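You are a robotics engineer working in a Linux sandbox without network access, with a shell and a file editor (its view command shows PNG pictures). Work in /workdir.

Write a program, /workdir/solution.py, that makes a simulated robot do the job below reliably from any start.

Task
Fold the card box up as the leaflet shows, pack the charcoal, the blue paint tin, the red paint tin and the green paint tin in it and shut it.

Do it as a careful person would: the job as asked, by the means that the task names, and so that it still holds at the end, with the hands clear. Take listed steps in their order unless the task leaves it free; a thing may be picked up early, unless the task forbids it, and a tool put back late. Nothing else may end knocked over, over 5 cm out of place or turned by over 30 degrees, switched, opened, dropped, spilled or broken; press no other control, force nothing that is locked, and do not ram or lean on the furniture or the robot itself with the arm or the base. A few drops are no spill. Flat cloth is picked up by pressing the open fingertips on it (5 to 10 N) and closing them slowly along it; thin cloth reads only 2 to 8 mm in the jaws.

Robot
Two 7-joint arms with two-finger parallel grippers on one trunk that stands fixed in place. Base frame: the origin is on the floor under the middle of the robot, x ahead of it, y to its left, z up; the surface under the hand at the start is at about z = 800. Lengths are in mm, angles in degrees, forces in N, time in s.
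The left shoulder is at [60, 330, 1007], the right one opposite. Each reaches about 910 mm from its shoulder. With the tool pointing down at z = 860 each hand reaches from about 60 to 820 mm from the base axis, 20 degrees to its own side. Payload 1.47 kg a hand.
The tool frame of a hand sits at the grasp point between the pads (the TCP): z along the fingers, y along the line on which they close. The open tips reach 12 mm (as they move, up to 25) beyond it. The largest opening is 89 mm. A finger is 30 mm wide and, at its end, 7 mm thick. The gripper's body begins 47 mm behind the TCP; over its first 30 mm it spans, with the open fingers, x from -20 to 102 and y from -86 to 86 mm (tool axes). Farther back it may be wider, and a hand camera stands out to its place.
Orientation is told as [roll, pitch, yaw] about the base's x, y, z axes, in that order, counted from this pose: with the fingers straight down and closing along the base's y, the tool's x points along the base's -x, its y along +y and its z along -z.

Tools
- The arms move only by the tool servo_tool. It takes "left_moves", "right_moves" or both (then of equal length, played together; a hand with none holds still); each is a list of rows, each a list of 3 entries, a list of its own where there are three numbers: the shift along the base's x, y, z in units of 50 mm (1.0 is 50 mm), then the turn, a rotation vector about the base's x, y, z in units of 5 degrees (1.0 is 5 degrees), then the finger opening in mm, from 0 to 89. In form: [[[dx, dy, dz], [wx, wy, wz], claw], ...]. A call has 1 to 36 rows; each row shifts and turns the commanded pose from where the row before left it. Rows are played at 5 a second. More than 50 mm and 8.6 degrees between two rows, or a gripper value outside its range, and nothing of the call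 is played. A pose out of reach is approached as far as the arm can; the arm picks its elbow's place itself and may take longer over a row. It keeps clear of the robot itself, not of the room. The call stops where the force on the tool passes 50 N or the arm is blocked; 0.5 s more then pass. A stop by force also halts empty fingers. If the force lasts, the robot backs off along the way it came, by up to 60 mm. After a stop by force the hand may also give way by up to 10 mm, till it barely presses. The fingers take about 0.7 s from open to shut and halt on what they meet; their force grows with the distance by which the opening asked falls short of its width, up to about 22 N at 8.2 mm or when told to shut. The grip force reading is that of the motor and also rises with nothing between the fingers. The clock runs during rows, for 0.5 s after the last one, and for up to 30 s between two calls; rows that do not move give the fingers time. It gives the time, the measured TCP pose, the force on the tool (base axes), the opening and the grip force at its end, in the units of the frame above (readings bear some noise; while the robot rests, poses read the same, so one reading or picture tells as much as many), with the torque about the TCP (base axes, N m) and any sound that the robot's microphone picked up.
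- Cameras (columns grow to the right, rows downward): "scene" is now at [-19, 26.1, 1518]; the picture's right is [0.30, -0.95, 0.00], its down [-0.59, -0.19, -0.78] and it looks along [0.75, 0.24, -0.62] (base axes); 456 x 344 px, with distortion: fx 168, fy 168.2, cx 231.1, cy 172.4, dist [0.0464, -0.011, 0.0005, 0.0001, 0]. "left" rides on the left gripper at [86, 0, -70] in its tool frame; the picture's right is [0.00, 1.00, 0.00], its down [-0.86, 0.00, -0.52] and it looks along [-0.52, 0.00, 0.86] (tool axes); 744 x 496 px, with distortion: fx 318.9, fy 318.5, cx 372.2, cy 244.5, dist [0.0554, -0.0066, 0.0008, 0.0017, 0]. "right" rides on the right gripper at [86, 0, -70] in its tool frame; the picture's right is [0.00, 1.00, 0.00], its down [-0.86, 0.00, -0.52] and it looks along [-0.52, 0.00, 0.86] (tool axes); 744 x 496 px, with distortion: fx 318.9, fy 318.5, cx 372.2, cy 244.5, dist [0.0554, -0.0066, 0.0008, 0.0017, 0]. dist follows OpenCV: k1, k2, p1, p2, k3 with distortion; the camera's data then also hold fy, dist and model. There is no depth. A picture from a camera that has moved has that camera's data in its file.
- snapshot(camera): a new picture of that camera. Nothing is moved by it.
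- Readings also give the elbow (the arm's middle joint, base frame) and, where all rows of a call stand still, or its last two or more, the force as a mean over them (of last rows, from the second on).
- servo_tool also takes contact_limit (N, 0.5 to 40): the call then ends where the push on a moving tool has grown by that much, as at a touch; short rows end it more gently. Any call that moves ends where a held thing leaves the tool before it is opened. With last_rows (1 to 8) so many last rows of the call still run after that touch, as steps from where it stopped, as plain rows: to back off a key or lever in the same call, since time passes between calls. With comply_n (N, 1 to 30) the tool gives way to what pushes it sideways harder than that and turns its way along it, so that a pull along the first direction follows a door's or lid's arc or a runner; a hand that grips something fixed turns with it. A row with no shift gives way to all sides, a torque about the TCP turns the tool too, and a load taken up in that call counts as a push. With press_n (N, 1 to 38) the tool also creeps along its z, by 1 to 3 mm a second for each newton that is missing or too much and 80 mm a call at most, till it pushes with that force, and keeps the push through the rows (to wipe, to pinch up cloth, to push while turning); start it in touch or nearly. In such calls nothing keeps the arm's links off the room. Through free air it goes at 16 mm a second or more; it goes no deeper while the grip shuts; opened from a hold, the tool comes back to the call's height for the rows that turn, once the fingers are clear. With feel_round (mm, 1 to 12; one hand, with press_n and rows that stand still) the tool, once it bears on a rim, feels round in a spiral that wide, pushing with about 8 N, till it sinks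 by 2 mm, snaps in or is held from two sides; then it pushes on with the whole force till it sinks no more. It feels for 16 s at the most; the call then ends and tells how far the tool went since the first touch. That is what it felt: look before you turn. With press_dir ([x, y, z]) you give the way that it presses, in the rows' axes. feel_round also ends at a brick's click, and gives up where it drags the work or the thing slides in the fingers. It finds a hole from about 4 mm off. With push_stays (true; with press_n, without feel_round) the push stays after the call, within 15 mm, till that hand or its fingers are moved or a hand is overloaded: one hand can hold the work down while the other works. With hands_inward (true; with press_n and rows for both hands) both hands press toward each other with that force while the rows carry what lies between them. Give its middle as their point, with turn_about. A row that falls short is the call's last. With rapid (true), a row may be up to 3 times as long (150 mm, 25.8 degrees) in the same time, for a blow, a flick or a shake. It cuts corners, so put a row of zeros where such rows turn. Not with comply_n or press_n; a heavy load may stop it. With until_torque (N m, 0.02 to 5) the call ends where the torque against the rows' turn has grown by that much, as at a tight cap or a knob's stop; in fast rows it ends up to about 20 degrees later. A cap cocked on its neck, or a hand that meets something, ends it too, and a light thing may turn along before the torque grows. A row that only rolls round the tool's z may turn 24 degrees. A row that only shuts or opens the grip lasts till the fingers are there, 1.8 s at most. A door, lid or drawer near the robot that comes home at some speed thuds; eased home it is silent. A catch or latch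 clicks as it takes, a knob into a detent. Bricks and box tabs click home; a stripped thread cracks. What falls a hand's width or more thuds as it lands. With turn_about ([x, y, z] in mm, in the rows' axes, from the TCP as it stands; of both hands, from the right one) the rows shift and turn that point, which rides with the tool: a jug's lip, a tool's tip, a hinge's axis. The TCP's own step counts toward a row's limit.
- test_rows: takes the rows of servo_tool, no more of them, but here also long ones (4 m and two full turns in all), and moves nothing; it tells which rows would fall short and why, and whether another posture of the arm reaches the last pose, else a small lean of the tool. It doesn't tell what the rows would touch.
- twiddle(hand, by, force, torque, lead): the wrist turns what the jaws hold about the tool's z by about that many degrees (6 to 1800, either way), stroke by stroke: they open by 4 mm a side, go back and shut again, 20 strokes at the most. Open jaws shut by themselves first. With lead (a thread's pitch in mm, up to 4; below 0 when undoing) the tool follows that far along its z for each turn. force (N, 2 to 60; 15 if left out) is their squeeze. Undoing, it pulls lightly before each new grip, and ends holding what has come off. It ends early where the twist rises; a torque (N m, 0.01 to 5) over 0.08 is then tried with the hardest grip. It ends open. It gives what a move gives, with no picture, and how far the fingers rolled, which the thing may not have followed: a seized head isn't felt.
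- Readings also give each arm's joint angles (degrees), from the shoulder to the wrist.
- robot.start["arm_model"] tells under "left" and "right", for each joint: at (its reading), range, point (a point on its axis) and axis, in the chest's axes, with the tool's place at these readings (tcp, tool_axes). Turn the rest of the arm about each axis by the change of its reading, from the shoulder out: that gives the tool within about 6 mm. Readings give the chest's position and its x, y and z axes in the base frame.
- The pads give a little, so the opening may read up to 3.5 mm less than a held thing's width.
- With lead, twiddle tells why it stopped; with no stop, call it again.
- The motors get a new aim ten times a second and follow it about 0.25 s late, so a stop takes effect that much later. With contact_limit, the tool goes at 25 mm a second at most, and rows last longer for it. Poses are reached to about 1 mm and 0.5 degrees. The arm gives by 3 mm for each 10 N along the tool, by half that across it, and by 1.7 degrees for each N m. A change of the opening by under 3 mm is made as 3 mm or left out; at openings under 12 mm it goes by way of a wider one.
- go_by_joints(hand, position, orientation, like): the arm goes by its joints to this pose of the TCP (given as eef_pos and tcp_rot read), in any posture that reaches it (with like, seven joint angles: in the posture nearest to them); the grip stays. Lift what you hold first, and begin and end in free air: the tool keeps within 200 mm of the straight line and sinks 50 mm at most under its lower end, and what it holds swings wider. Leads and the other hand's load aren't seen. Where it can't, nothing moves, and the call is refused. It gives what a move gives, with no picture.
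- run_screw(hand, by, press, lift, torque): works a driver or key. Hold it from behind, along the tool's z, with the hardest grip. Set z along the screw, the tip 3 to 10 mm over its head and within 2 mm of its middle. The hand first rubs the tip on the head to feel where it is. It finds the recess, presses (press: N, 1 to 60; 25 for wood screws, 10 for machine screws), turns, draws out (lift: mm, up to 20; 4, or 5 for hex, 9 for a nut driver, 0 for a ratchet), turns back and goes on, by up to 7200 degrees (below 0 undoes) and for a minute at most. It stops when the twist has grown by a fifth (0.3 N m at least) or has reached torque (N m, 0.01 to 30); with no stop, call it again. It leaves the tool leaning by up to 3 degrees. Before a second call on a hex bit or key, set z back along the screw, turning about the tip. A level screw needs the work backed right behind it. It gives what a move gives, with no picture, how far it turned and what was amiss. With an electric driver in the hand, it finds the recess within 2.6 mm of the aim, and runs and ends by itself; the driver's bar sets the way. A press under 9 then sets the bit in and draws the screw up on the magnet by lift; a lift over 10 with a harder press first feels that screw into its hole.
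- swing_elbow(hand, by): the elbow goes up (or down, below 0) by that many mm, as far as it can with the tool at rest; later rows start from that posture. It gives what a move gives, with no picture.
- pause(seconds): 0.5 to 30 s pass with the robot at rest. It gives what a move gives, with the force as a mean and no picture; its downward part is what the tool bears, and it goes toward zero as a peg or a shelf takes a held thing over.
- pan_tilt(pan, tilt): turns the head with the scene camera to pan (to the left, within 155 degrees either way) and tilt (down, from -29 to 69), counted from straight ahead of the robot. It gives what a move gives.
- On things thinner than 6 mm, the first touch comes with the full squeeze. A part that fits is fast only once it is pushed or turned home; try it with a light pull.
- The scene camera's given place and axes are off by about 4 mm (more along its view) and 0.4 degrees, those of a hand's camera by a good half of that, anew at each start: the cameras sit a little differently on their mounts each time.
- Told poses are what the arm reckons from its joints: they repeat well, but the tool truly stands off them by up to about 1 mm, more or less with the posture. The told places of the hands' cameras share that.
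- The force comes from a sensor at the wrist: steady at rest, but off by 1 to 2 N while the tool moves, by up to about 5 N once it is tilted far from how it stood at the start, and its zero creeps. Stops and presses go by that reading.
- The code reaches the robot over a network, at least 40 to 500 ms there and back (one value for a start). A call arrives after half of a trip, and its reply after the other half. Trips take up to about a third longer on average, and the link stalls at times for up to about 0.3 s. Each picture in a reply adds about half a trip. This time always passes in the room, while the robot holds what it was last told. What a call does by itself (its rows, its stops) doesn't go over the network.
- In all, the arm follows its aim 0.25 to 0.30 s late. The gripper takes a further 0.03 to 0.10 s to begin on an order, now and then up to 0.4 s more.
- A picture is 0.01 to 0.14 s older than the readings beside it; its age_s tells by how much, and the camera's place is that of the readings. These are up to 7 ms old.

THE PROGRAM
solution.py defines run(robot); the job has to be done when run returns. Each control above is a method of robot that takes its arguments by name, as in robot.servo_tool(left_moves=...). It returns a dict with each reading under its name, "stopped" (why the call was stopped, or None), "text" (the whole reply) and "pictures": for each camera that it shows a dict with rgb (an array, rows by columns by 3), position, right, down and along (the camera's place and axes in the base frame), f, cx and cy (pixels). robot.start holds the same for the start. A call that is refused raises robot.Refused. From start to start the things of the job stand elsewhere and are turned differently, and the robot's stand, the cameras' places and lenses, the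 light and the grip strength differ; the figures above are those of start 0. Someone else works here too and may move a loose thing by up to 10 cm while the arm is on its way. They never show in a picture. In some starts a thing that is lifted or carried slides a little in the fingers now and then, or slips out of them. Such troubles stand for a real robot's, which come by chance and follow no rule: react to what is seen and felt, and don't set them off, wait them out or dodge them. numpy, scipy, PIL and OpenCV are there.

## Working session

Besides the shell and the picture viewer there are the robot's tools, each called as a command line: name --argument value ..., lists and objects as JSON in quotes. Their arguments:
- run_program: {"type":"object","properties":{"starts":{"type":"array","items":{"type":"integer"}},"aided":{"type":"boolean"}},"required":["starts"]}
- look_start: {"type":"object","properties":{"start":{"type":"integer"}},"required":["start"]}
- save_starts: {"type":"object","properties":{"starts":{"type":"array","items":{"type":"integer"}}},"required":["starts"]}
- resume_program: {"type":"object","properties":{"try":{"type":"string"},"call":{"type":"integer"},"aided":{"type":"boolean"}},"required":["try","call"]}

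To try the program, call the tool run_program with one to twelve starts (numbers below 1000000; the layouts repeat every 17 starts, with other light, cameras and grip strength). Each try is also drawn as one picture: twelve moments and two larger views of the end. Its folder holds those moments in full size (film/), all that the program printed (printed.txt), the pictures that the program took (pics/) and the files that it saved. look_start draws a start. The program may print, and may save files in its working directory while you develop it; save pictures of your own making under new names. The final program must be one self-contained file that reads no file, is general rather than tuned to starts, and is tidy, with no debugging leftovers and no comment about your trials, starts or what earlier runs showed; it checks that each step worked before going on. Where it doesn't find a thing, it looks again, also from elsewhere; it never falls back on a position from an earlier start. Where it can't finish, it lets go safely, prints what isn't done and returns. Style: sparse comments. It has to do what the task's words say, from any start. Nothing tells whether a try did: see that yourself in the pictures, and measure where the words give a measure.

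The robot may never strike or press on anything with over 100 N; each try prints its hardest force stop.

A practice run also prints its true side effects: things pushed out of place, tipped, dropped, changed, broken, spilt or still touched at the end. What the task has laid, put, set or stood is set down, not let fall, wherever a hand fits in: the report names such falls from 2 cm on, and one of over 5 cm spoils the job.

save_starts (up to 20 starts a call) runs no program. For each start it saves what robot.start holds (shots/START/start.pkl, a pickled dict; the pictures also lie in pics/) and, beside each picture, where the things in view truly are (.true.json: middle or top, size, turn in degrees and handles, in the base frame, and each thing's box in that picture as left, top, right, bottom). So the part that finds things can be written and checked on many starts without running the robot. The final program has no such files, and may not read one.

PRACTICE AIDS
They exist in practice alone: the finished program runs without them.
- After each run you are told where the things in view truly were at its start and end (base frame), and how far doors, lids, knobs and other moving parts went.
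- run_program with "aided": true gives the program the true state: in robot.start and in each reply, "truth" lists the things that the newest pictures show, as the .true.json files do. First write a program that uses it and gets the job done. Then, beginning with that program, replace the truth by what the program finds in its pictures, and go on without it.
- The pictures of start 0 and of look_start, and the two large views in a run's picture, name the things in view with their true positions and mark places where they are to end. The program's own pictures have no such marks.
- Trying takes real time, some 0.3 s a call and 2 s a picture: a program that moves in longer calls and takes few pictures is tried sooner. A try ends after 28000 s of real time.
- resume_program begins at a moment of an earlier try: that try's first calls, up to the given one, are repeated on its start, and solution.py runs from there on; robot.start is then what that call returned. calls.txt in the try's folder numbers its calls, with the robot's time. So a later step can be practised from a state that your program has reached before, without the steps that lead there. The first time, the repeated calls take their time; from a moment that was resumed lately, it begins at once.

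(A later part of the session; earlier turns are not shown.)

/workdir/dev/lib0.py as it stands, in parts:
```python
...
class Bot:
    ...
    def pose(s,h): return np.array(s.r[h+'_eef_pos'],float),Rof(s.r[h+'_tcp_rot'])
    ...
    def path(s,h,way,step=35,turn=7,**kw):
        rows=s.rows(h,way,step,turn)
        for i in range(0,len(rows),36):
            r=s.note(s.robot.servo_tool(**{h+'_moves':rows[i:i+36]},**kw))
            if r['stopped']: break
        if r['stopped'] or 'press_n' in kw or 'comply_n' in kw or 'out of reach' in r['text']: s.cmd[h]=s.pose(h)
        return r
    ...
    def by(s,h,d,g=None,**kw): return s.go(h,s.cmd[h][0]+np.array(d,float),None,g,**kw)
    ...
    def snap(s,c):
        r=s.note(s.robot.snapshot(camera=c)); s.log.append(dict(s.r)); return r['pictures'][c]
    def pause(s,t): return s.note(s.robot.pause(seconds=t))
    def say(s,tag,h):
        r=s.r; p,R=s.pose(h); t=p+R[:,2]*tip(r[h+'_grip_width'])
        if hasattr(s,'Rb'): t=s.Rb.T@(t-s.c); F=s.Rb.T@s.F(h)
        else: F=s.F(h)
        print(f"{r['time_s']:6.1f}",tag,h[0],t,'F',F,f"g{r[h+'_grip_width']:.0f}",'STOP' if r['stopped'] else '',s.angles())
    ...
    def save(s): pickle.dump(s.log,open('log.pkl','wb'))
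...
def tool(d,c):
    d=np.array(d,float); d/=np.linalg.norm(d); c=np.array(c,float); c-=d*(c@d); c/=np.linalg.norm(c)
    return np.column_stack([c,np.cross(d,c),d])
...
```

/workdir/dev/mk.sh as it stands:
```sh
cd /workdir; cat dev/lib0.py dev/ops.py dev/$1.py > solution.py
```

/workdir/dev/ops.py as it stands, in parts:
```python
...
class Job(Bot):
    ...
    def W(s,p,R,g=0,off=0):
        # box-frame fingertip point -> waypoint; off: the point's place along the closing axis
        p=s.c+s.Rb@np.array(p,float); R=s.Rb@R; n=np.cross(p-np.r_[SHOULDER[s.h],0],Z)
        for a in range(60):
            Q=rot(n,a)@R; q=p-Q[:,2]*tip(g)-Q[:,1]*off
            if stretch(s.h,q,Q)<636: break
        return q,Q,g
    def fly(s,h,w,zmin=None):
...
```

resume_program --try "runs/029_start5" --call 66 --aided true

```text
start 5: the program ran to its end; ended at 272 s after 41 calls; force stops 0; side effects: paint parcel is still touched; picture: runs/031_start5/film.png
truly, at the start (base frame, mm): card box middle [488.0, 195.0, 801.0], turned -1.0 degrees; charcoal middle [533.0, -293.0, 819.0], turned -12.0 degrees; card box inside top [488.0, 197.0, 803.0], turned -1.0 degrees; blue paint tin middle [551.0, -91.0, 819.0], turned -25.0 degrees; red paint tin middle [602.0, -169.0, 819.0], turned -10.0 degrees; green paint tin middle [519.0, -211.0, 819.0], turned 5.0 degrees; card box left side middle [371.0, 198.0, 801.0], turned to 0.0 degrees (shut 90.0, open 0.0); card box left front ear middle [368.0, 90.0, 801.0], turned to -0.0 degrees (shut 90.0, open 0.0); goods board middle [559.0, -197.0, 804.0], turned -15.0 degrees; card box front wall middle [485.0, 88.0, 801.0], turned to -0.0 degrees (shut 90.0, open 0.0); card box wall top middle [485.0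, 59.0, 801.0], turned to -0.0 degrees (shut 90.0, open 0.0); card box left back ear middle [374.0, 305.0, 801.0], turned to 0.0 degrees (shut 90.0, open 0.0); card box inner wall middle [484.0, 31.0, 801.0], turned to -0.0 degrees (shut 90.0, open 0.0); card box back wall middle [491.0, 302.0, 801.0], turned to -0.0 degrees (shut 90.0, open 0.0); card box right side middle [605.0, 192.0, 801.0], turned to 0.0 degrees (shut 90.0, open 0.0); card box right front ear middle [602.0, 85.0, 801.0], turned to -0.0 degrees (shut 90.0, open 0.0)
truly, at the end (base frame, mm): card box middle [488.0, 195.0, 801.0], turned -2.0 degrees; charcoal middle [533.0, -293.0, 819.0], turned -12.0 degrees; card box inside top [488.0, 197.0, 803.0], turned -2.0 degrees; blue paint tin middle [551.0, -91.0, 819.0], turned -25.0 degrees; green paint tin middle [519.0, -211.0, 819.0], turned 5.0 degrees; card box back wall middle [492.0, 302.0, 801.0], turned to 0.0 degrees (shut 90.0, open 0.0); card box left back ear middle [428.0, 277.0, 827.0], turned to 87.3 degrees (shut 90.0, open 0.0); card box right back ear middle [554.0, 273.0, 827.0], turned to 86.6 degrees (shut 90.0, open 0.0); card box inner wall middle [485.0, 104.0, 863.0], turned to 38.1 degrees (shut 90.0, open 0.0); card box wall top middle [484.0, 83.0, 845.0], turned to 54.0 degrees (shut 90.0, open 0.0); card box right side middle [579.0, 192.0, 827.0], turned to 90.0 degrees (shut 90.0, open 0.0); card box left side middle [396.0, 198.0, 827.0], turned to 90.1 degrees (shut 90.0, open 0.0); card box front wall middle [484.0, 97.0, 822.0], turned to 51.7 degrees (shut 90.0, open 0.0); card box right front ear middle [547.0, 113.0, 827.0], turned to 87.6 degrees (shut 90.0, open 0.0); card box left front ear middle [423.0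, 118.0, 827.0], turned to 87.4 degrees (shut 90.0, open 0.0); card box lid middle [495.0, 404.0, 801.0], turned to -0.0 degrees (shut 90.0, open 0.0)
truly, parts that move: card box left side turns from 90 (shut) to 0 (open) degrees: 0 at the start, 0 to 91.5 on the way, 90.1 at the end; card box left front ear turns from 90 (shut) to 0 (open) degrees: -0 at the start, -44.2 to 147.4 on the way, 87.4 at the end; card box front wall turns from 90 (shut) to 0 (open) degrees: -0 at the start, -0 to 90.5 on the way, 51.7 at the end; card box wall top turns from 90 (shut) to 0 (open) degrees: -0 at the start, -0 to 97.1 on the way, 54 at the end; card box left back ear turns from 90 (shut) to 0 (open) degrees: 0 at the start, 0 to 87.4 on the way, 87.3 at the end; card box inner wall turns from 90 (shut) to 0 (open) degrees: -0 at the start, -0 to 67.9 on the way, 38.1 at the end; card box back wall turns from 90 (shut) to 0 (open) degrees: -0 at the start, -0 to 0.1 on the way, 0 at the end; card box right side turns from 90 (shut) to 0 (open) degrees: 0 at the start, 0 to 90.1 on the way, 90 at the end
 -2 t0
 233.2 grip r [   0.8 -137.8   23.8] F [ 2.5 -0.7  2.2] g3  fw=5 iw=50 lbe=87 lfe=87 ls=90 rbe=87 rfe=88 rs=89 wt=35 box 488 195 801 -2 t0
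 237.1 raised r [  0.1 -93.1  71.6] F [-0.6 -3.8  0.2] g3  fw=77 iw=6 lbe=87 lfe=89 ls=90 rbe=87 rfe=89 rs=89 wt=8 box 488 195 801 -2 t0
 240.8 raised r [  0.1 -93.1  71.6] F [ 1.3 -3.1 -0.3] g3  fw=77 iw=6 lbe=87 lfe=89 ls=90 rbe=87 rfe=89 rs=89 wt=8 box 488 195 801 -2 t0
 243.6 free r [  -0.5 -164.5  124.6] F [-0.   0.2  0.1] g0  fw=41 iw=18 lbe=87 ls=90 rbe=87 rfe=88 rs=89 wt=15 box 488 195 801 -2 t0
 247.2 wall r [  -0.2 -118.2   82.9] F [ 0.1 -0.7  0.3] g0  fw=59 iw=22 lbe=87 lfe=88 ls=90 rbe=87 rfe=88 rs=89 wt=17 box 488 195 801 -2 t0
 249.6 wall r [  0.5 -83.5  87.7] F [ 0.7 -0.5  1. ] g21  fw=81 iw=28 lbe=87 lfe=89 ls=90 rbe=87 rfe=89 rs=89 wt=21 box 488 195 801 -2 t0
 253.2 roll90 r [ -0.2 -70.7  62.4] F [ 1.2 -0.6  3.8] g47  fw=90 iw=47 lbe=87 lfe=90 ls=90 rbe=87 rfe=90 rs=89 wt=38 box 488 195 801 -2 t0
 255.2 roll110 r [  0.  -68.1  49.9] F [0.5 0.5 4.6] g49  fw=90 iw=49 lbe=87 lfe=90 ls=90 rbe=87 rfe=90 rs=89 wt=54 box 488 195 801 -2 t0
 256.2 roll120 r [ -0.  -69.1  44. ] F [0.8 0.3 4.4] g48  fw=90 iw=49 lbe=87 lfe=90 ls=90 rbe=87 rfe=90 rs=89 wt=64 box 488 195 801 -2 t0
 257.3 roll130 r [ -0.2 -69.2  37.8] F [0.5 0.5 4.4] g43  fw=90 iw=49 lbe=87 lfe=90 ls=90 rbe=87 rfe=90 rs=89 wt=76 box 488 195 801 -2 t0
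 258.4 roll140 r [ -0.2 -67.3  31.8] F [-0.5  0.8  3.5] g34  fw=90 iw=49 lbe=87 lfe=90 ls=90 rbe=87 rfe=90 rs=89 wt=85 box 488 195 801 -2 t0
 259.4 roll150 r [  0.3 -69.2  28.4] F [-0.1 -1.5  5.9] g27  fw=90 iw=49 lbe=87 lfe=90 ls=90 rbe=87 rfe=90 rs=90 wt=94 box 488 195 801 -2 t0
 261.1 roll160 r [  0.6 -71.9  25. ] F [-0.4 -1.7  6.7] g22  fw=90 iw=58 lbe=87 lfe=90 ls=90 rbe=87 rfe=90 rs=90 wt=97 box 488 195 801 -2 t0
 262.7 roll170 r [  0.4 -73.5  24. ] F [-2.3 -1.2  9.4] g20  fw=89 iw=62 lbe=87 lfe=90 ls=90 rbe=87 rfe=90 rs=90 wt=96 box 488 195 801 -2 t0
 263.8 roll180 r [  0.7 -73.9  24.1] F [-0.5  2.4 11. ] g20  fw=89 iw=66 lbe=87 lfe=90 ls=90 rbe=87 rfe=90 rs=90 wt=95 box 488 195 801 -2 t0
 265.2 pinch r [  0.7 -73.9  24.1] F [-0.6  2.2 11.1] g20  fw=89 iw=67 lbe=87 lfe=90 ls=90 rbe=87 rfe=90 rs=90 wt=94 box 488 195 801 -2 t0
 270.2 open r [  0.3 -74.4  27.7] F [0.7 0.8 2.3] g50  fw=87 iw=53 lbe=87 lfe=89 ls=90 rbe=87 rfe=89 rs=90 wt=83 box 488 195 801 -2 t0
 271.8 up r [ -0.  -77.8 128.2] F [-0.   0.7  0.4] g50  fw=52 iw=38 lbe=87 lfe=87 ls=90 rbe=87 rfe=88 rs=90 wt=54 box 488 195 801 -2 t0
```

```bash
cd /workdir; tail -18 runs/031_start5/calls.txt; head -30 runs/031_start5/printed.txt | cut -c1-170
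```

```text
90 240.8 s pause
91 243.6 s servo_tool
92 244.9 s servo_tool
93 247.2 s servo_tool
94 249.6 s servo_tool
95 253.2 s servo_tool
96 255.2 s servo_tool
97 256.2 s servo_tool
98 257.3 s servo_tool
99 258.4 s servo_tool
100 259.4 s servo_tool
101 261.1 s servo_tool
102 262.7 s servo_tool
103 263.8 s servo_tool
104 265.2 s servo_tool
105 267.9 s pause
106 270.2 s servo_tool
107 271.8 s servo_tool
 173.7 ear r [ 81.7 -62.4  14.5] F [-0.7  0.3  0.5] g22  lbe=87 ls=89 rbe=87 rfe=148 rs=90 box 488 193 801 -2 t0
 182.4 held r [ 82.4 -63.5  14.3] F [-0.6 -0.3  0.5] g22  lbe=87 ls=89 rbe=87 rfe=148 rs=89 box 488 193 801 -2 t0
 185.8 ear r [  98.4 -111.   110.1] F [ 0.   0.  -0.1] g54  lbe=87 ls=89 rbe=87 rfe=88 rs=89 box 488 193 801 -2 t0
 194.9 ear r [-81.3 -63.3  13.7] F [-0.5 -0.4 -0.5] g22  lbe=87 lfe=147 ls=92 rbe=87 rs=89 box 488 193 801 -2 t0
 203.5 held r [-81.3 -63.3  13.7] F [-0.8  0.5 -0.3] g23  lbe=87 lfe=147 ls=91 rbe=87 rs=89 box 488 193 801 -2 t0
 207.0 ear r [ -97.6 -110.7  110.2] F [-0.3  0.1 -0.3] g54  lbe=87 lfe=87 ls=90 rbe=87 rfe=88 rs=89 box 488 193 801 -2 t0
 213.6 table r [   1.5 -201.2    1.2] F [0.1 0.3 0.5] g0 STOP lbe=87 lfe=87 ls=90 rbe=87 rfe=88 rs=89 box 488 193 801 -2 t0
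 215.1 edge r [   1.9 -194.3    1.2] F [-1.3 -3.6  4.9] g0  lbe=87 lfe=87 ls=90 rbe=87 rfe=88 rs=89 box 488 193 801 -2 t0
 216.4 edge r [   2.2 -193.5    1.2] F [ -3.7 -10.2   7.4] g0  lbe=87 lfe=87 ls=90 rbe=87 rfe=88 rs=89 box 488 194 801 -2 t0
 217.2 edge r [   2.4 -193.2    1.2] F [ -4.4 -12.2   8.4] g0  lbe=87 lfe=87 ls=90 rbe=87 rfe=88 rs=89 box 488 194 801 -2 t0
shift 1.0674416321956812 pre 7.464158092389824
 221.3 cracked r [   2.2 -164.1   47.7] F [-1.8 -7.9  8.3] g0  iw=36 lbe=87 lfe=87 ls=90 rbe=87 rfe=88 rs=89 wt=28 box 488 195 801 -2 t0
 224.9 cracked r [   2.3 -163.8   47.8] F [-1.3 -7.4  8. ] g0  iw=36 lbe=87 lfe=87 ls=90 rbe=87 rfe=88 rs=89 wt=28 box 488 195 801 -2 t0
 226.4 off r [  -0.4 -204.3   44.3] F [0.1 0.3 0.3] g0  iw=16 lbe=87 lfe=87 ls=90 rbe=87 rs=89 wt=11 box 488 195 801 -2 t0
 233.2 grip r [   0.8 -137.8   23.8] F [ 2.5 -0.7  2.2] g3  fw=5 iw=50 lbe=87 lfe=87 ls=90 rbe=87 rfe=88 rs=89 wt=35 box 488 195 801 -2 t0
 237.1 raised r [  0.1 -93.1  71.6] F [-0.6 -3.8  0.2] g3  fw=77 iw=6 lbe=87 lfe=89 ls=90 rbe=87 rfe=89 rs=89 wt=8 box 488 195 801 -2 t0
 240.8 raised r [  0.1 -93.1  71.6] F [ 1.3 -3.1 -0.3] g3  fw=77 iw=6 lbe=87 lfe=89 ls=90 rbe=87 rfe=89 rs=89 wt=8 box 488 195 801 -2 t0
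 243.6 free r [  -0.5 -164.5  124.6] F [-0.   0.2  0.1] g0  fw=41 iw=18 lbe=87 ls=90 rbe=87 rfe=88 rs=89 wt=15 box 488 195 801 -2 t0
 247.2 wall r [  -0.2 -118.2   82.9] F [ 0.1 -0.7  0.3] g0  fw=59 iw=22 lbe=87 lfe=88 ls=90 rbe=87 rfe=88 rs=89 wt=17 box 488 195 801 -2 t0
 249.6 wall r [  0.5 -83.5  87.7] F [ 0.7 -0.5  1. ] g21  fw=81 iw=28 lbe=87 lfe=89 ls=90 rbe=87 rfe=89 rs=89 wt=21 box 488 195 801 -2 t0
 253.2 roll90 r [ -0.2 -70.7  62.4] F [ 1.2 -0.6  3.8] g47  fw=90 iw=47 lbe=87 lfe=90 ls=90 rbe=87 rfe=90 rs=89 wt=38 box 488 195 801 -2 t0
 255.2 roll110 r [  0.  -68.1  49.9] F [0.5 0.5 4.6] g49  fw=90 iw=49 lbe=87 lfe=90 ls=90 rbe=87 rfe=90 rs=89 wt=54 box 488 195 801 -2 t0
 256.2 roll120 r [ -0.  -69.1  44. ] F [0.8 0.3 4.4] g48  fw=90 iw=49 lbe=87 lfe=90 ls=90 rbe=87 rfe=90 rs=89 wt=64 box 488 195 801 -2 t0
 257.3 roll130 r [ -0.2 -69.2  37.8] F [0.5 0.5 4.4] g43  fw=90 iw=49 lbe=87 lfe=90 ls=90 rbe=87 rfe=90 rs=89 wt=76 box 488 195 801 -2 t0
 258.4 roll140 r [ -0.2 -67.3  31.8] F [-0.5  0.8  3.5] g34  fw=90 iw=49 lbe=87 lfe=90 ls=90 rbe=87 rfe=90 rs=89 wt=85 box 488 195 801 -2 t0
 259.4 roll150 r [  0.3 -69.2  28.4] F [-0.1 -1.5  5.9] g27  fw=90 iw=49 lbe=87 lfe=90 ls=90 rbe=87 rfe=90 rs=90 wt=94 box 488 195 801 -2 t0
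 261.1 roll160 r [  0.6 -71.9  25. ] F [-0.4 -1.7  6.7] g22  fw=90 iw=58 lbe=87 lfe=90 ls=90 rbe=87 rfe=90 rs=90 wt=97 box 488 195 801 -2 t0
 262.7 roll170 r [  0.4 -73.5  24. ] F [-2.3 -1.2  9.4] g20  fw=89 iw=62 lbe=87 lfe=90 ls=90 rbe=87 rfe=90 rs=90 wt=96 box 488 195 801 -2 t0
 263.8 roll180 r [  0.7 -73.9  24.1] F [-0.5  2.4 11. ] g20  fw=89 iw=66 lbe=87 lfe=90 ls=90 rbe=87 rfe=90 rs=90 wt=95 box 488 195 801 -2 t0
 265.2 pinch r [  0.7 -73.9  24.1] F [-0.6  2.2 11.1] g20  fw=89 iw=67 lbe=87 lfe=90 ls=90 rbe=87 rfe=90 rs=90 wt=94 box 488 195 801 -2 t0
```

View /workdir/runs/031_start5/film.png

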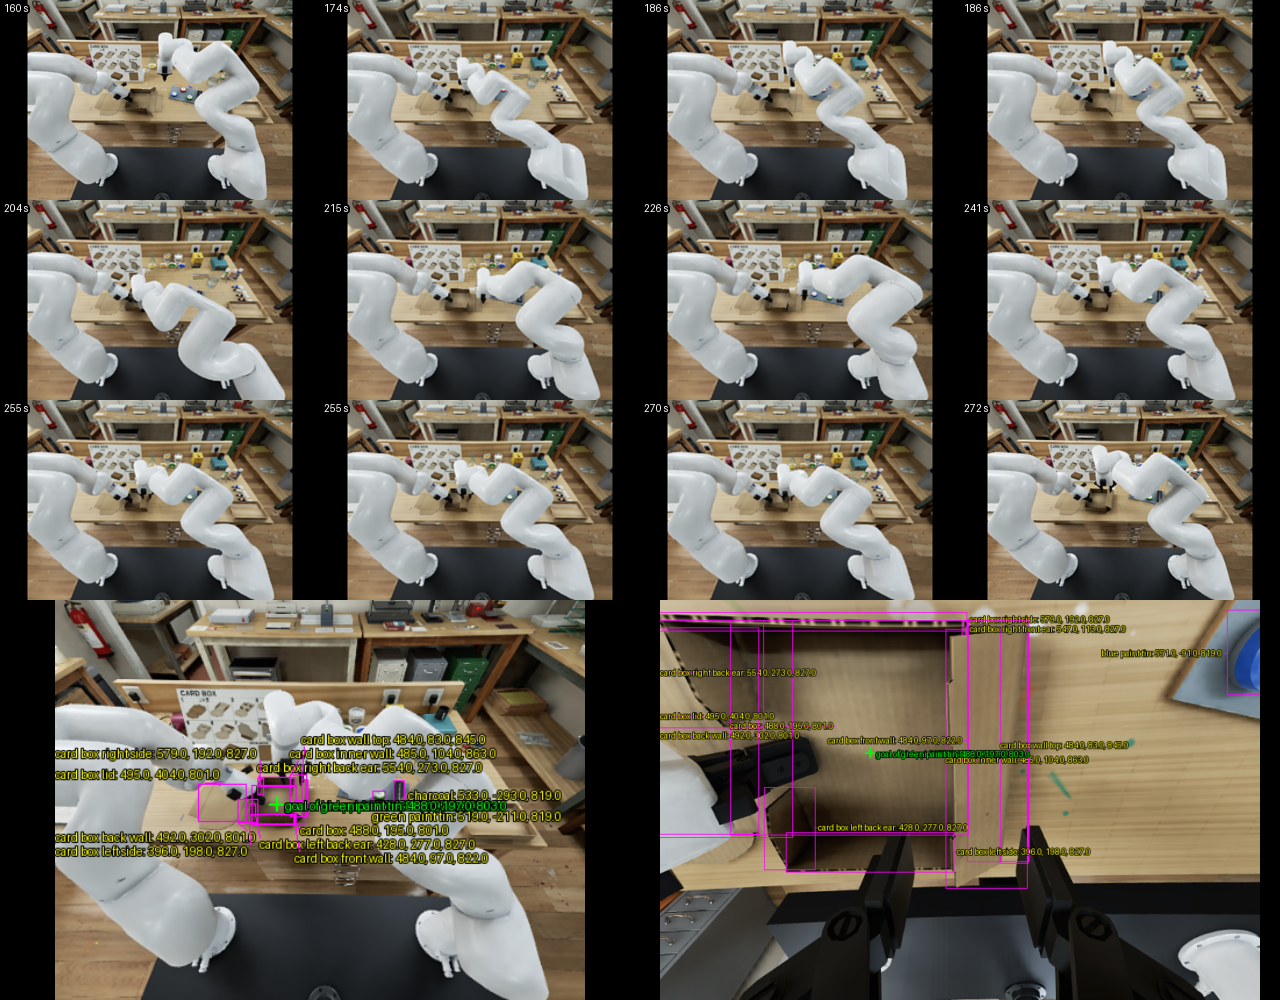

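```bash
cd /workdir; cat > dev/e6.py <<'E'
def run(robot):
    s=Job(robot); s.h=h='right'; R=tool(-Z,X)
    G=lambda yi,yo,z:s.W([0,(yi+yo)/2,z],R,yi-yo)
    s.say('0',h)
    for yi,yo,z in [(-42,-92,22),(-48,-88,13),(-54,-84,9),(-58,-83,8),(-62,-83,8),(-66,-83,9),(-70,-83,11),(-73,-83,12)]:
        s.path(h,[G(yi,yo,z)],step=5); s.say(f'{yi} {s.r["right_gripper_force"]}',h)
    s.path(h,[(None,None,0)]*4); s.say('pinch',h)
    s.by(h,Z*3); s.say('lift',h)
    s.by(h,-Z*6); s.say('down',h)
    s.path(h,[(None,None,50)]*2); s.say('open',h)
    s.by(h,Z*110); s.say('up',h)
E
sh dev/mk.sh e6
```

```text
(no output)
```

resume_program --try "runs/031_start5" --call 98 --aided true

```text
start 5: the program ran to its end; ended at 275 s after 13 calls; force stops 0; side effects: paint parcel is still touched; picture: runs/032_start5/film.png
truly, at the start (base frame, mm): card box middle [488.0, 195.0, 801.0], turned -1.0 degrees; charcoal middle [533.0, -293.0, 819.0], turned -12.0 degrees; card box inside top [488.0, 197.0, 803.0], turned -1.0 degrees; blue paint tin middle [551.0, -91.0, 819.0], turned -25.0 degrees; red paint tin middle [602.0, -169.0, 819.0], turned -10.0 degrees; green paint tin middle [519.0, -211.0, 819.0], turned 5.0 degrees; card box left side middle [371.0, 198.0, 801.0], turned to 0.0 degrees (shut 90.0, open 0.0); card box left front ear middle [368.0, 90.0, 801.0], turned to -0.0 degrees (shut 90.0, open 0.0); goods board middle [559.0, -197.0, 804.0], turned -15.0 degrees; card box front wall middle [485.0, 88.0, 801.0], turned to -0.0 degrees (shut 90.0, open 0.0); card box wall top middle [485.0, 59.0, 801.0], turned to -0.0 degrees (shut 90.0, open 0.0); card box left back ear middle [374.0, 305.0, 801.0], turned to 0.0 degrees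 (shut 90.0, open 0.0); card box inner wall middle [484.0, 31.0, 801.0], turned to -0.0 degrees (shut 90.0, open 0.0); card box back wall middle [491.0, 302.0, 801.0], turned to -0.0 degrees (shut 90.0, open 0.0); card box right side middle [605.0, 192.0, 801.0], turned to 0.0 degrees (shut 90.0, open 0.0); card box right front ear middle [602.0, 85.0, 801.0], turned to -0.0 degrees (shut 90.0, open 0.0)
truly, at the end (base frame, mm): card box middle [487.0, 194.0, 801.0], turned -2.0 degrees; charcoal middle [533.0, -293.0, 819.0], turned -12.0 degrees; card box inside top [487.0, 196.0, 803.0], turned -2.0 degrees; blue paint tin middle [551.0, -91.0, 819.0], turned -25.0 degrees; green paint tin middle [519.0, -211.0, 819.0], turned 5.0 degrees; card box back wall middle [492.0, 301.0, 801.0], turned to 0.0 degrees (shut 90.0, open 0.0); card box left back ear middle [428.0, 276.0, 827.0], turned to 87.3 degrees (shut 90.0, open 0.0); card box right back ear middle [553.0, 272.0, 827.0], turned to 86.6 degrees (shut 90.0, open 0.0); card box wall top middle [484.0, 116.0, 853.0], turned to 75.1 degrees (shut 90.0, open 0.0); card box inner wall middle [484.0, 120.0, 829.0], turned to 103.8 degrees (shut 90.0, open 0.0); card box front wall middle [484.0, 113.0, 827.0], turned to 89.7 degrees (shut 90.0, open 0.0); card box right side middle [579.0, 191.0, 827.0], turned to 90.0 degrees (shut 90.0, open 0.0); card box left side middle [396.0, 198.0, 827.0], turned to 90.1 degrees (shut 90.0, open 0.0); card box right front ear middle [546.0, 113.0, 827.0], turned to 89.6 degrees (shut 90.0, open 0.0); card box left front ear middle [422.0, 118.0, 827.0], turned to 89.6 degrees (shut 90.0, open 0.0); card box lid middle [496.0, 403.0, 801.0], turned to -0.0 degrees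 (shut 90.0, open 0.0)
truly, parts that move: card box left side turns from 90 (shut) to 0 (open) degrees: 0 at the start, 0 to 91.5 on the way, 90.1 at the end; card box left front ear turns from 90 (shut) to 0 (open) degrees: -0 at the start, -44.2 to 147.4 on the way, 89.6 at the end; card box front wall turns from 90 (shut) to 0 (open) degrees: -0 at the start, -0 to 90.5 on the way, 89.7 at the end; card box wall top turns from 90 (shut) to 0 (open) degrees: -0 at the start, -0 to 97 on the way, 75.1 at the end; card box left back ear turns from 90 (shut) to 0 (open) degrees: 0 at the start, 0 to 87.4 on the way, 87.3 at the end; card box inner wall turns from 90 (shut) to 0 (open) degrees: -0 at the start, -0 to 109.9 on the way, 103.8 at the end; card box back wall turns from 90 (shut) to 0 (open) degrees: -0 at the start, -0 to 0.5 on the way, 0 at the end; card box right side turns from 90 (shut) to 0 (open) degrees: 0 at the start, 0 to 90.1 on the way, 90 at the end
 257.3 0 r [ -0.4 -69.3  37.8] F [0.5 0.5 4.4] g43  fw=90 iw=49 lbe=87 lfe=90 ls=90 rbe=87 rfe=90 rs=89 wt=76 box 488 195 801 -2 t0
 259.3 -42 0.4 r [  0.2 -66.6  20.5] F [-1.2  0.9  2.5] g50  fw=90 iw=45 lbe=87 lfe=90 ls=90 rbe=87 rfe=90 rs=89 wt=90 box 488 195 801 -2 t0
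 260.4 -48 0.7 r [  0.8 -67.9  12.9] F [0.3 1.4 3.3] g40  fw=88 iw=50 lbe=87 lfe=90 ls=90 rbe=87 rfe=90 rs=90 wt=97 box 488 195 801 -2 t0
 261.8 -54 0.8 r [  0.9 -69.2   8.4] F [0.  1.7 2.9] g30  fw=89 iw=58 lbe=87 lfe=90 ls=90 rbe=87 rfe=90 rs=90 wt=97 box 488 195 801 -2 t0
 262.6 -58 4.3 r [  1.  -70.3   6.8] F [1.1 3.5 1.7] g27  fw=89 iw=63 lbe=87 lfe=90 ls=90 rbe=87 rfe=90 rs=90 wt=97 box 488 195 801 -2 t0
 264.0 -62 10.9 r [  1.1 -71.5   6.6] F [1.  3.2 1.7] g24  fw=89 iw=73 lbe=87 lfe=90 ls=90 rbe=87 rfe=90 rs=90 wt=89 box 488 195 801 -2 t0
 265.4 -66 13.9 r [  1.2 -72.8   6.8] F [1.5 4.  1.6] g21  fw=89 iw=84 lbe=87 lfe=90 ls=90 rbe=87 rfe=90 rs=90 wt=82 box 488 195 801 -2 t0
 266.8 -70 5.6 r [  0.8 -76.4   7.4] F [ 2.7  5.  -1.6] g15  fw=89 iw=102 lbe=87 lfe=90 ls=90 rbe=87 rfe=90 rs=90 wt=72 box 488 195 801 -2 t0
 268.2 -73 4.5 r [  0.5 -78.    7.7] F [ 3.2  5.2 -3.2] g12  fw=90 iw=107 lbe=87 lfe=90 ls=90 rbe=87 rfe=90 rs=90 wt=70 box 488 195 801 -2 t0
 269.9 pinch r [  0.6 -79.    7.4] F [ 1.9  2.3 -1.7] g9  fw=90 iw=110 lbe=87 lfe=90 ls=90 rbe=87 rfe=90 rs=90 wt=70 box 487 194 801 -2 t0
 270.7 lift r [  0.1 -79.    8.9] F [ 3.5  4.1 -4.7] g9  bw=0 fw=90 iw=110 lbe=87 lfe=90 ls=90 rbe=87 rfe=90 rs=90 wt=70 box 487 194 802 -2 t0
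 271.6 down r [  0.1 -79.2   7.5] F [ 0.  -0.4  2.9] g9  fw=90 iw=110 lbe=87 lfe=90 ls=90 rbe=87 rfe=90 rs=90 wt=70 box 487 194 801 -2 t0
 273.1 open r [  0.3 -78.7   9.6] F [-0.2  0.4  0.1] g50  fw=90 iw=104 lbe=87 lfe=90 ls=90 rbe=87 rfe=90 rs=90 wt=74 box 487 194 801 -2 t0
 274.6 up r [ -0.2 -79.1 118.7] F [ 0.3  0.4 -0.1] g50  fw=90 iw=104 lbe=87 lfe=90 ls=90 rbe=87 rfe=90 rs=90 wt=75 box 487 194 801 -2 t0
```

```bash
cd /workdir; tail -3 runs/032_start5/calls.txt; cat > dev/e6.py <<'E'
def run(robot):
    s=Job(robot); s.h=h='right'; R=tool(-Z,X)
    s.path(h,[s.W([0,-74,100],R),s.W([0,-74,62],R)],step=15); s.say('0',h)
    for z in (57,55,53,51,49,47):
        r=s.path(h,[s.W([0,-74,z],R)]); s.say(f'{z}',h)
    print(r['text'][:1500])
    s.pause(8); s.say('held',h)
    s.by(h,Z*70); s.say('up',h)
    s.pause(8); s.say('later',h)
    s.fly(h,s.W([-40,-20,120],tool([0,-0.5,-1],Y),89)); s.snap(h)
E
sh dev/mk.sh e6
```

```text
109 271.6 s servo_tool
110 273.1 s servo_tool
111 274.6 s servo_tool
```

resume_program --try "runs/032_start5" --call 111 --aided true

```text
start 5: the program ran to its end; ended at 303 s after 12 calls; force stops 0; side effects: paint parcel is still touched; picture: runs/033_start5/film.png
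truly, at the start (base frame, mm): card box middle [488.0, 195.0, 801.0], turned -1.0 degrees; charcoal middle [533.0, -293.0, 819.0], turned -12.0 degrees; card box inside top [488.0, 197.0, 803.0], turned -1.0 degrees; blue paint tin middle [551.0, -91.0, 819.0], turned -25.0 degrees; red paint tin middle [602.0, -169.0, 819.0], turned -10.0 degrees; green paint tin middle [519.0, -211.0, 819.0], turned 5.0 degrees; card box left side middle [371.0, 198.0, 801.0], turned to 0.0 degrees (shut 90.0, open 0.0); card box left front ear middle [368.0, 90.0, 801.0], turned to -0.0 degrees (shut 90.0, open 0.0); goods board middle [559.0, -197.0, 804.0], turned -15.0 degrees; card box front wall middle [485.0, 88.0, 801.0], turned to -0.0 degrees (shut 90.0, open 0.0); card box wall top middle [485.0, 59.0, 801.0], turned to -0.0 degrees (shut 90.0, open 0.0); card box left back ear middle [374.0, 305.0, 801.0], turned to 0.0 degrees (shut 90.0, open 0.0); card box inner wall middle [484.0, 31.0, 801.0], turned to -0.0 degrees (shut 90.0, open 0.0); card box back wall middle [491.0, 302.0, 801.0], turned to -0.0 degrees (shut 90.0, open 0.0); card box right side middle [605.0, 192.0, 801.0], turned to 0.0 degrees (shut 90.0, open 0.0); card box right front ear middle [602.0, 85.0, 801.0], turned to -0.0 degrees (shut 90.0, open 0.0)
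truly, at the end (base frame, mm): card box middle [487.0, 194.0, 801.0], turned -2.0 degrees; charcoal middle [533.0, -293.0, 819.0], turned -12.0 degrees; card box inside top [488.0, 196.0, 803.0], turned -2.0 degrees; blue paint tin middle [551.0, -91.0, 819.0], turned -25.0 degrees; red paint tin middle [602.0, -169.0, 819.0], turned -10.0 degrees; green paint tin middle [519.0, -211.0, 819.0], turned 5.0 degrees; card box back wall middle [492.0, 302.0, 801.0], turned to 0.0 degrees (shut 90.0, open 0.0); card box left back ear middle [428.0, 276.0, 827.0], turned to 87.3 degrees (shut 90.0, open 0.0); card box right back ear middle [554.0, 272.0, 827.0], turned to 86.6 degrees (shut 90.0, open 0.0); card box wall top middle [484.0, 116.0, 853.0], turned to 80.9 degrees (shut 90.0, open 0.0); card box right side middle [579.0, 191.0, 827.0], turned to 90.0 degrees (shut 90.0, open 0.0); card box left side middle [396.0, 198.0, 827.0], turned to 90.1 degrees (shut 90.0, open 0.0); card box left front ear middle [422.0, 118.0, 827.0], turned to 89.6 degrees (shut 90.0, open 0.0); card box inner wall middle [485.0, 120.0, 828.0], turned to 98.2 degrees (shut 90.0, open 0.0); card box front wall middle [484.0, 113.0, 827.0], turned to 89.5 degrees (shut 90.0, open 0.0); card box lid middle [496.0, 403.0, 801.0], turned to -0.0 degrees (shut 90.0, open 0.0)
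truly, parts that move: card box left side turns from 90 (shut) to 0 (open) degrees: 0 at the start, 0 to 90.1 on the way, 90.1 at the end; card box left front ear turns from 90 (shut) to 0 (open) degrees: -0 at the start, -0 to 90 on the way, 89.6 at the end; card box front wall turns from 90 (shut) to 0 (open) degrees: -0 at the start, -0 to 90.5 on the way, 89.5 at the end; card box wall top turns from 90 (shut) to 0 (open) degrees: -0 at the start, -0 to 97 on the way, 80.9 at the end; card box left back ear turns from 90 (shut) to 0 (open) degrees: 0 at the start, 0 to 87.3 on the way, 87.3 at the end; card box inner wall turns from 90 (shut) to 0 (open) degrees: -0 at the start, -0 to 109.9 on the way, 98.2 at the end; card box back wall turns from 90 (shut) to 0 (open) degrees: -0 at the start, -0 to 0.5 on the way, 0 at the end; card box right side turns from 90 (shut) to 0 (open) degrees: 0 at the start, 0 to 90 on the way, 90 at the end
 276.2 0 r [  0.8 -73.4  61.7] F [0.2 0.1 0.1] g0  fw=90 iw=104 lbe=87 lfe=90 ls=90 rbe=87 rfe=90 rs=90 wt=75 box 487 194 801 -2 t0
 277.1 57 r [  0.1 -74.1  57.4] F [ 0.1 -0.1  0.5] g0  fw=90 iw=104 lbe=87 lfe=90 ls=90 rbe=87 rfe=90 rs=90 wt=75 box 487 194 801 -2 t0
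 278.0 55 r [  0.8 -73.6  56.4] F [0.7 0.9 1.9] g0  fw=90 iw=102 lbe=87 lfe=90 ls=90 rbe=87 rfe=90 rs=90 wt=77 box 487 194 801 -2 t0
   !! heard: click, click
 278.8 53 r [  0.7 -73.6  55.9] F [0.3 0.8 4.3] g0  fw=90 iw=98 lbe=87 lfe=90 ls=90 rbe=87 rfe=90 rs=90 wt=81 box 487 194 801 -2 t0
 279.7 51 r [  0.8 -73.4  55.6] F [-0.9 -0.8  7.8] g0  fw=90 iw=98 lbe=87 lfe=90 ls=90 rbe=87 rfe=90 rs=90 wt=81 box 487 194 801 -2 t0
 280.6 49 r [  0.5 -72.7  55.4] F [-1.7 -1.  10.6] g0  fw=90 iw=98 lbe=87 lfe=90 ls=90 rbe=87 rfe=90 rs=90 wt=81 box 487 194 801 -2 t0
 281.5 47 r [  0.5 -72.6  55.3] F [-3.2 -1.9 13.8] g0  fw=90 iw=98 lbe=87 lfe=90 ls=90 rbe=87 rfe=90 rs=90 wt=81 box 487 194 801 -2 t0
time_s: 281.5
left_eef_pos: [490.0, 262.8, 823.2]
left_tcp_rot: [36.0, 0.7, 177.8]
left_ft_force: [-1.8, -0.5, 31.9]
left_still pressing with: 32
left_torque: [-0.1, -0.12, 0.09]
left_grip_width: 0.0
left_gripper_force: 20.9
left_joint angles: [24.7, 14.4, -31.7, 130.6, 54.0, 57.8, -47.5]
left_elbow: [177.0, 306.0, 1279.9]
right_eef_pos: [485.0, 121.3, 878.5]
right_tcp_rot: [-0.2, 0.0, 178.3]
right_ft_force: [-3.3, -1.8, 13.8]
right_torque: [-0.09, 0.12, -0.03]
right_grip_width: 0.0
right_gripper_force: 20.7
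right_joint angles: [77.7, 41.8, -43.2, 83.6, 30.0, 66.4, 31.4]
right_elbow: [142.8, -119.0, 1200.0]
right joints allow a turn about the tool's z of: [160.0, -230.0]
chest position: [-0.6, -0.4, 1007.1]
chest axes: [[1.0, 0.0, 0.0008], [0.0, 1.0, 0.0004], [-0.0008, -0.0004, 1.0]]
head pan, tilt: [0.6, 52.4]
 290.1 held r [  0.7 -72.5  55.3] F [-2.8 -1.7 13.5] g0  fw=90 iw=98 lbe=87 lfe=90 ls=90 rbe=87 rfe=90 rs=90 wt=81 box 487 194 801 -2 t0
 291.3 up r [  0.2 -74.4 116.9] F [-0.1  0.2 -0.1] g0  fw=90 iw=98 lbe=87 lfe=90 ls=90 rbe=87 rfe=90 rs=90 wt=81 box 487 194 801 -2 t0
 300.0 later r [  0.2 -73.9 116.9] F [-0.1  0.2  0. ] g0  fw=90 iw=98 lbe=87 lfe=90 ls=90 rbe=87 rfe=90 rs=90 wt=81 box 487 194 801 -2 t0
```

```bash
cd /workdir
ls runs/00[2345]*/pics runs/033_start5/pics; tail -3 runs/033_start5/calls.txt
```

```text
runs/002_start0/pics:
000_left.json
000_left.png
000_right.json
000_right.png
000_scene.json
000_scene.png
010_scene.json
010_scene.png

runs/003_start0/pics:
000_left.json
000_left.png
000_right.json
000_right.png
000_scene.json
000_scene.png
002_left.json
002_left.png
004_left.json
004_left.png
007_left.json
007_left.png
009_left.json
009_left.png
012_left.json
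012_left.png
014_left.json
014_left.png
016_left.json
016_left.png
019_left.json
019_left.png
021_left.json
021_left.png
023_left.json
023_left.png
026_left.json
026_left.png
028_left.json
028_left.png

runs/004_start0/pics:
000_left.json
000_left.png
000_right.json
000_right.png
000_scene.json
000_scene.png
002_left.json
002_left.png
004_left.json
004_left.png
007_left.json
007_left.png
009_left.json
009_left.png
011_left.json
011_left.png
013_left.json
013_left.png
016_left.json
016_left.png

runs/005_start5/pics:
000_left.json
000_left.png
000_right.json
000_right.png
000_scene.json
000_scene.png
004_left.json
004_left.png

runs/033_start5/pics:
160_right.json
160_right.png
121 300.0 s pause
122 303.1 s servo_tool
123 303.2 s snapshot
```

```bash
cd /workdir; python3 -c "
from PIL import Image
import glob
fs=sorted(glob.glob('runs/003_start0/pics/*_left.png'))[1:13]
im=Image.new('RGB',(4*372,3*248))
for i,f in enumerate(fs): im.paste(Image.open(f).resize((372,248)),(i%4*372,i//4*248))
im.save('dev/a.png')"
```

```text
(no output)
```

View /workdir/dev/a.png

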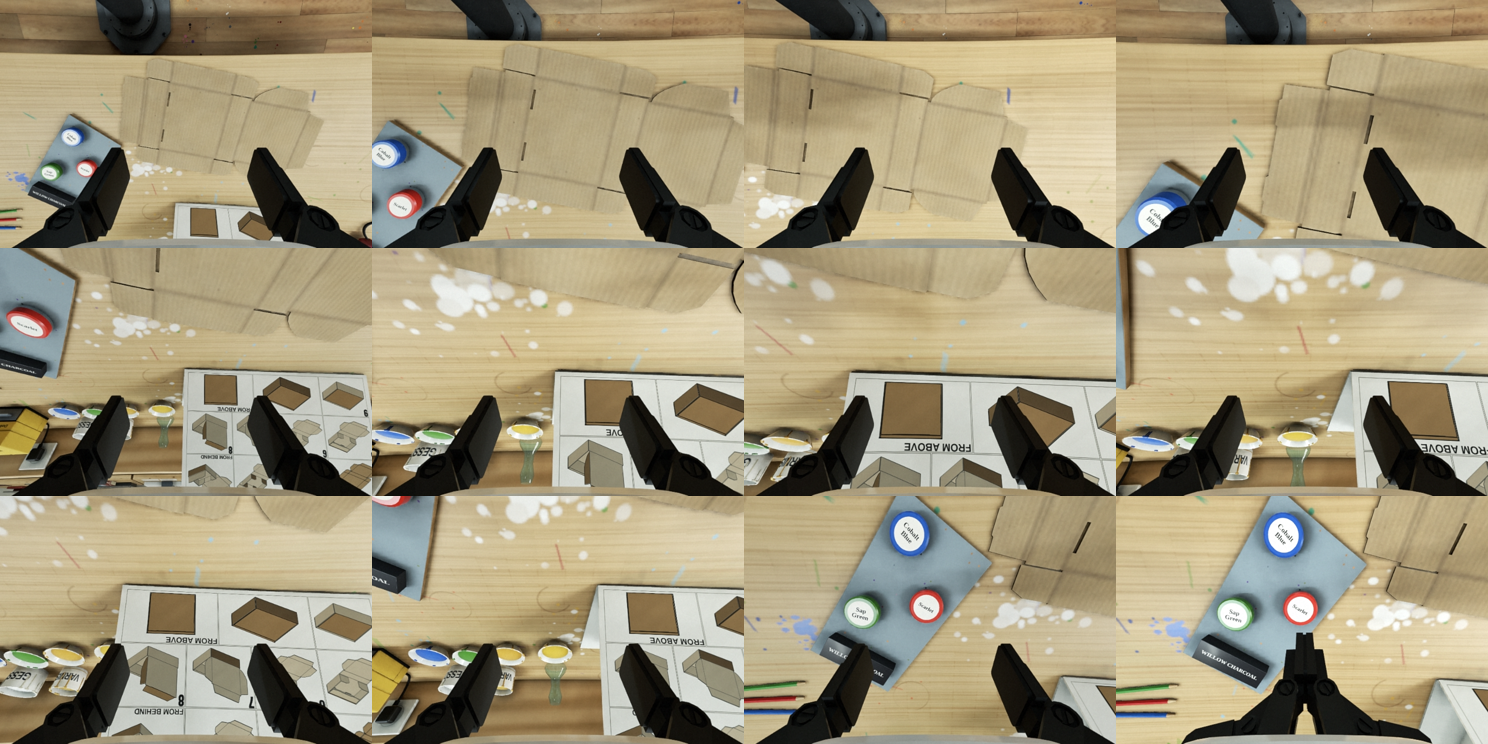

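View /workdir/runs/033_start5/pics/160_right.png

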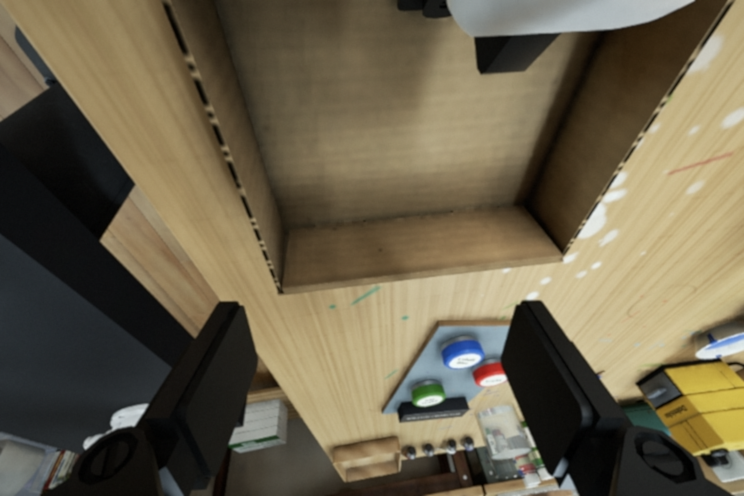

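```bash
cd /workdir; python3 -c "
import json,glob
for f in glob.glob('shots/5/pics/*.true.json'):
    for t in json.load(open(f))['things']:
        if 'card box' not in t['name']: print(f[-20:],t)
"; cat > dev/e6.py <<'E'
def run(robot):
    s=Job(robot); s.h=h='left'
    s.path(h,[(s.pose(h)[0]+Z*170,None,None)])
    s.h='right'; s.fly('right',s.W([0,-300,200],tool(-Z,X),89))
    s.h=h
    s.fly(h,(np.array([700,330,1000.]),tool([1,0,0.05],Z),89)); s.snap(h)
    s.fly(h,(np.array([740,330,900.]),tool([1,0,-0.05],Z),89)); s.snap(h)
E
sh dev/mk.sh e6
```

```text
/000_scene.true.json {'name': 'charcoal', 'centre': [533.0, -293.0, 819.0], 'size': [110.0, 36.0, 20.0], 'yaw': -12.0, 'tilt': 0, 'foot_top_z': [809.0, 829.0], 'box': [291, 155, 301, 177]}
/000_scene.true.json {'name': 'blue paint tin', 'centre': [551.0, -91.0, 819.0], 'size': [48.0, 48.0, 21.0], 'yaw': -25.0, 'tilt': 0, 'foot_top_z': [809.0, 830.0], 'box': [247, 158, 258, 168]}
/000_scene.true.json {'name': 'red paint tin', 'centre': [602.0, -169.0, 819.0], 'size': [48.0, 48.0, 21.0], 'yaw': -10.0, 'tilt': 0, 'foot_top_z': [809.0, 830.0], 'box': [263, 150, 273, 159]}
/000_scene.true.json {'name': 'green paint tin', 'centre': [519.0, -211.0, 819.0], 'size': [48.0, 48.0, 21.0], 'yaw': 5.0, 'tilt': 0, 'foot_top_z': [809.0, 830.0], 'box': [273, 163, 284, 173]}
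/000_scene.true.json {'name': 'goods board', 'centre': [559.0, -197.0, 804.0], 'size': [150.0, 280.0, 9.0], 'yaw': -15.0, 'tilt': 0, 'foot_top_z': [800.0, 809.0], 'box': [242, 146, 305, 183]}
/000_right.true.json {'name': 'charcoal', 'centre': [533.0, -293.0, 819.0], 'size': [110.0, 36.0, 20.0], 'yaw': -12.0, 'tilt': 0, 'foot_top_z': [809.0, 829.0], 'box': [290, 200, 331, 287]}
/000_right.true.json {'name': 'blue paint tin', 'centre': [551.0, -91.0, 819.0], 'size': [48.0, 48.0, 21.0], 'yaw': -25.0, 'tilt': 0, 'foot_top_z': [809.0, 830.0], 'box': [450, 239, 493, 278]}
/000_right.true.json {'name': 'red paint tin', 'centre': [602.0, -169.0, 819.0], 'size': [48.0, 48.0, 21.0], 'yaw': -10.0, 'tilt': 0, 'foot_top_z': [809.0, 830.0], 'box': [389, 272, 426, 308]}
/000_right.true.json {'name': 'green paint tin', 'centre': [519.0, -211.0, 819.0], 'size': [48.0, 48.0, 21.0], 'yaw': 5.0, 'tilt': 0, 'foot_top_z': [809.0, 830.0], 'box': [356, 216, 397, 256]}
/000_right.true.json {'name': 'goods board', 'centre': [559.0, -197.0, 804.0], 'size': [150.0, 280.0, 9.0], 'yaw': -15.0, 'tilt': 0, 'foot_top_z': [800.0, 809.0], 'box': [273, 177, 512, 320]}
s/000_left.true.json {'name': 'charcoal', 'centre': [533.0, -293.0, 819.0], 'size': [110.0, 36.0, 20.0], 'yaw': -12.0, 'tilt': 0, 'foot_top_z': [809.0, 829.0], 'box': [-2, 225, 69, 305]}
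s/000_left.true.json {'name': 'blue paint tin', 'centre': [551.0, -91.0, 819.0], 'size': [48.0, 48.0, 21.0], 'yaw': -25.0, 'tilt': 0, 'foot_top_z': [809.0, 830.0], 'box': [177, 259, 219, 294]}
s/000_left.true.json {'name': 'red paint tin', 'centre': [602.0, -169.0, 819.0], 'size': [48.0, 48.0, 21.0], 'yaw': -10.0, 'tilt': 0, 'foot_top_z': [809.0, 830.0], 'box': [131, 289, 174, 321]}
s/000_left.true.json {'name': 'green paint tin', 'centre': [519.0, -211.0, 819.0], 'size': [48.0, 48.0, 21.0], 'yaw': 5.0, 'tilt': 0, 'foot_top_z': [809.0, 830.0], 'box': [71, 239, 123, 277]}
s/000_left.true.json {'name': 'goods board', 'centre': [559.0, -197.0, 804.0], 'size': [150.0, 280.0, 9.0], 'yaw': -15.0, 'tilt': 0, 'foot_top_z': [800.0, 809.0], 'box': [-10, 203, 235, 327]}
```

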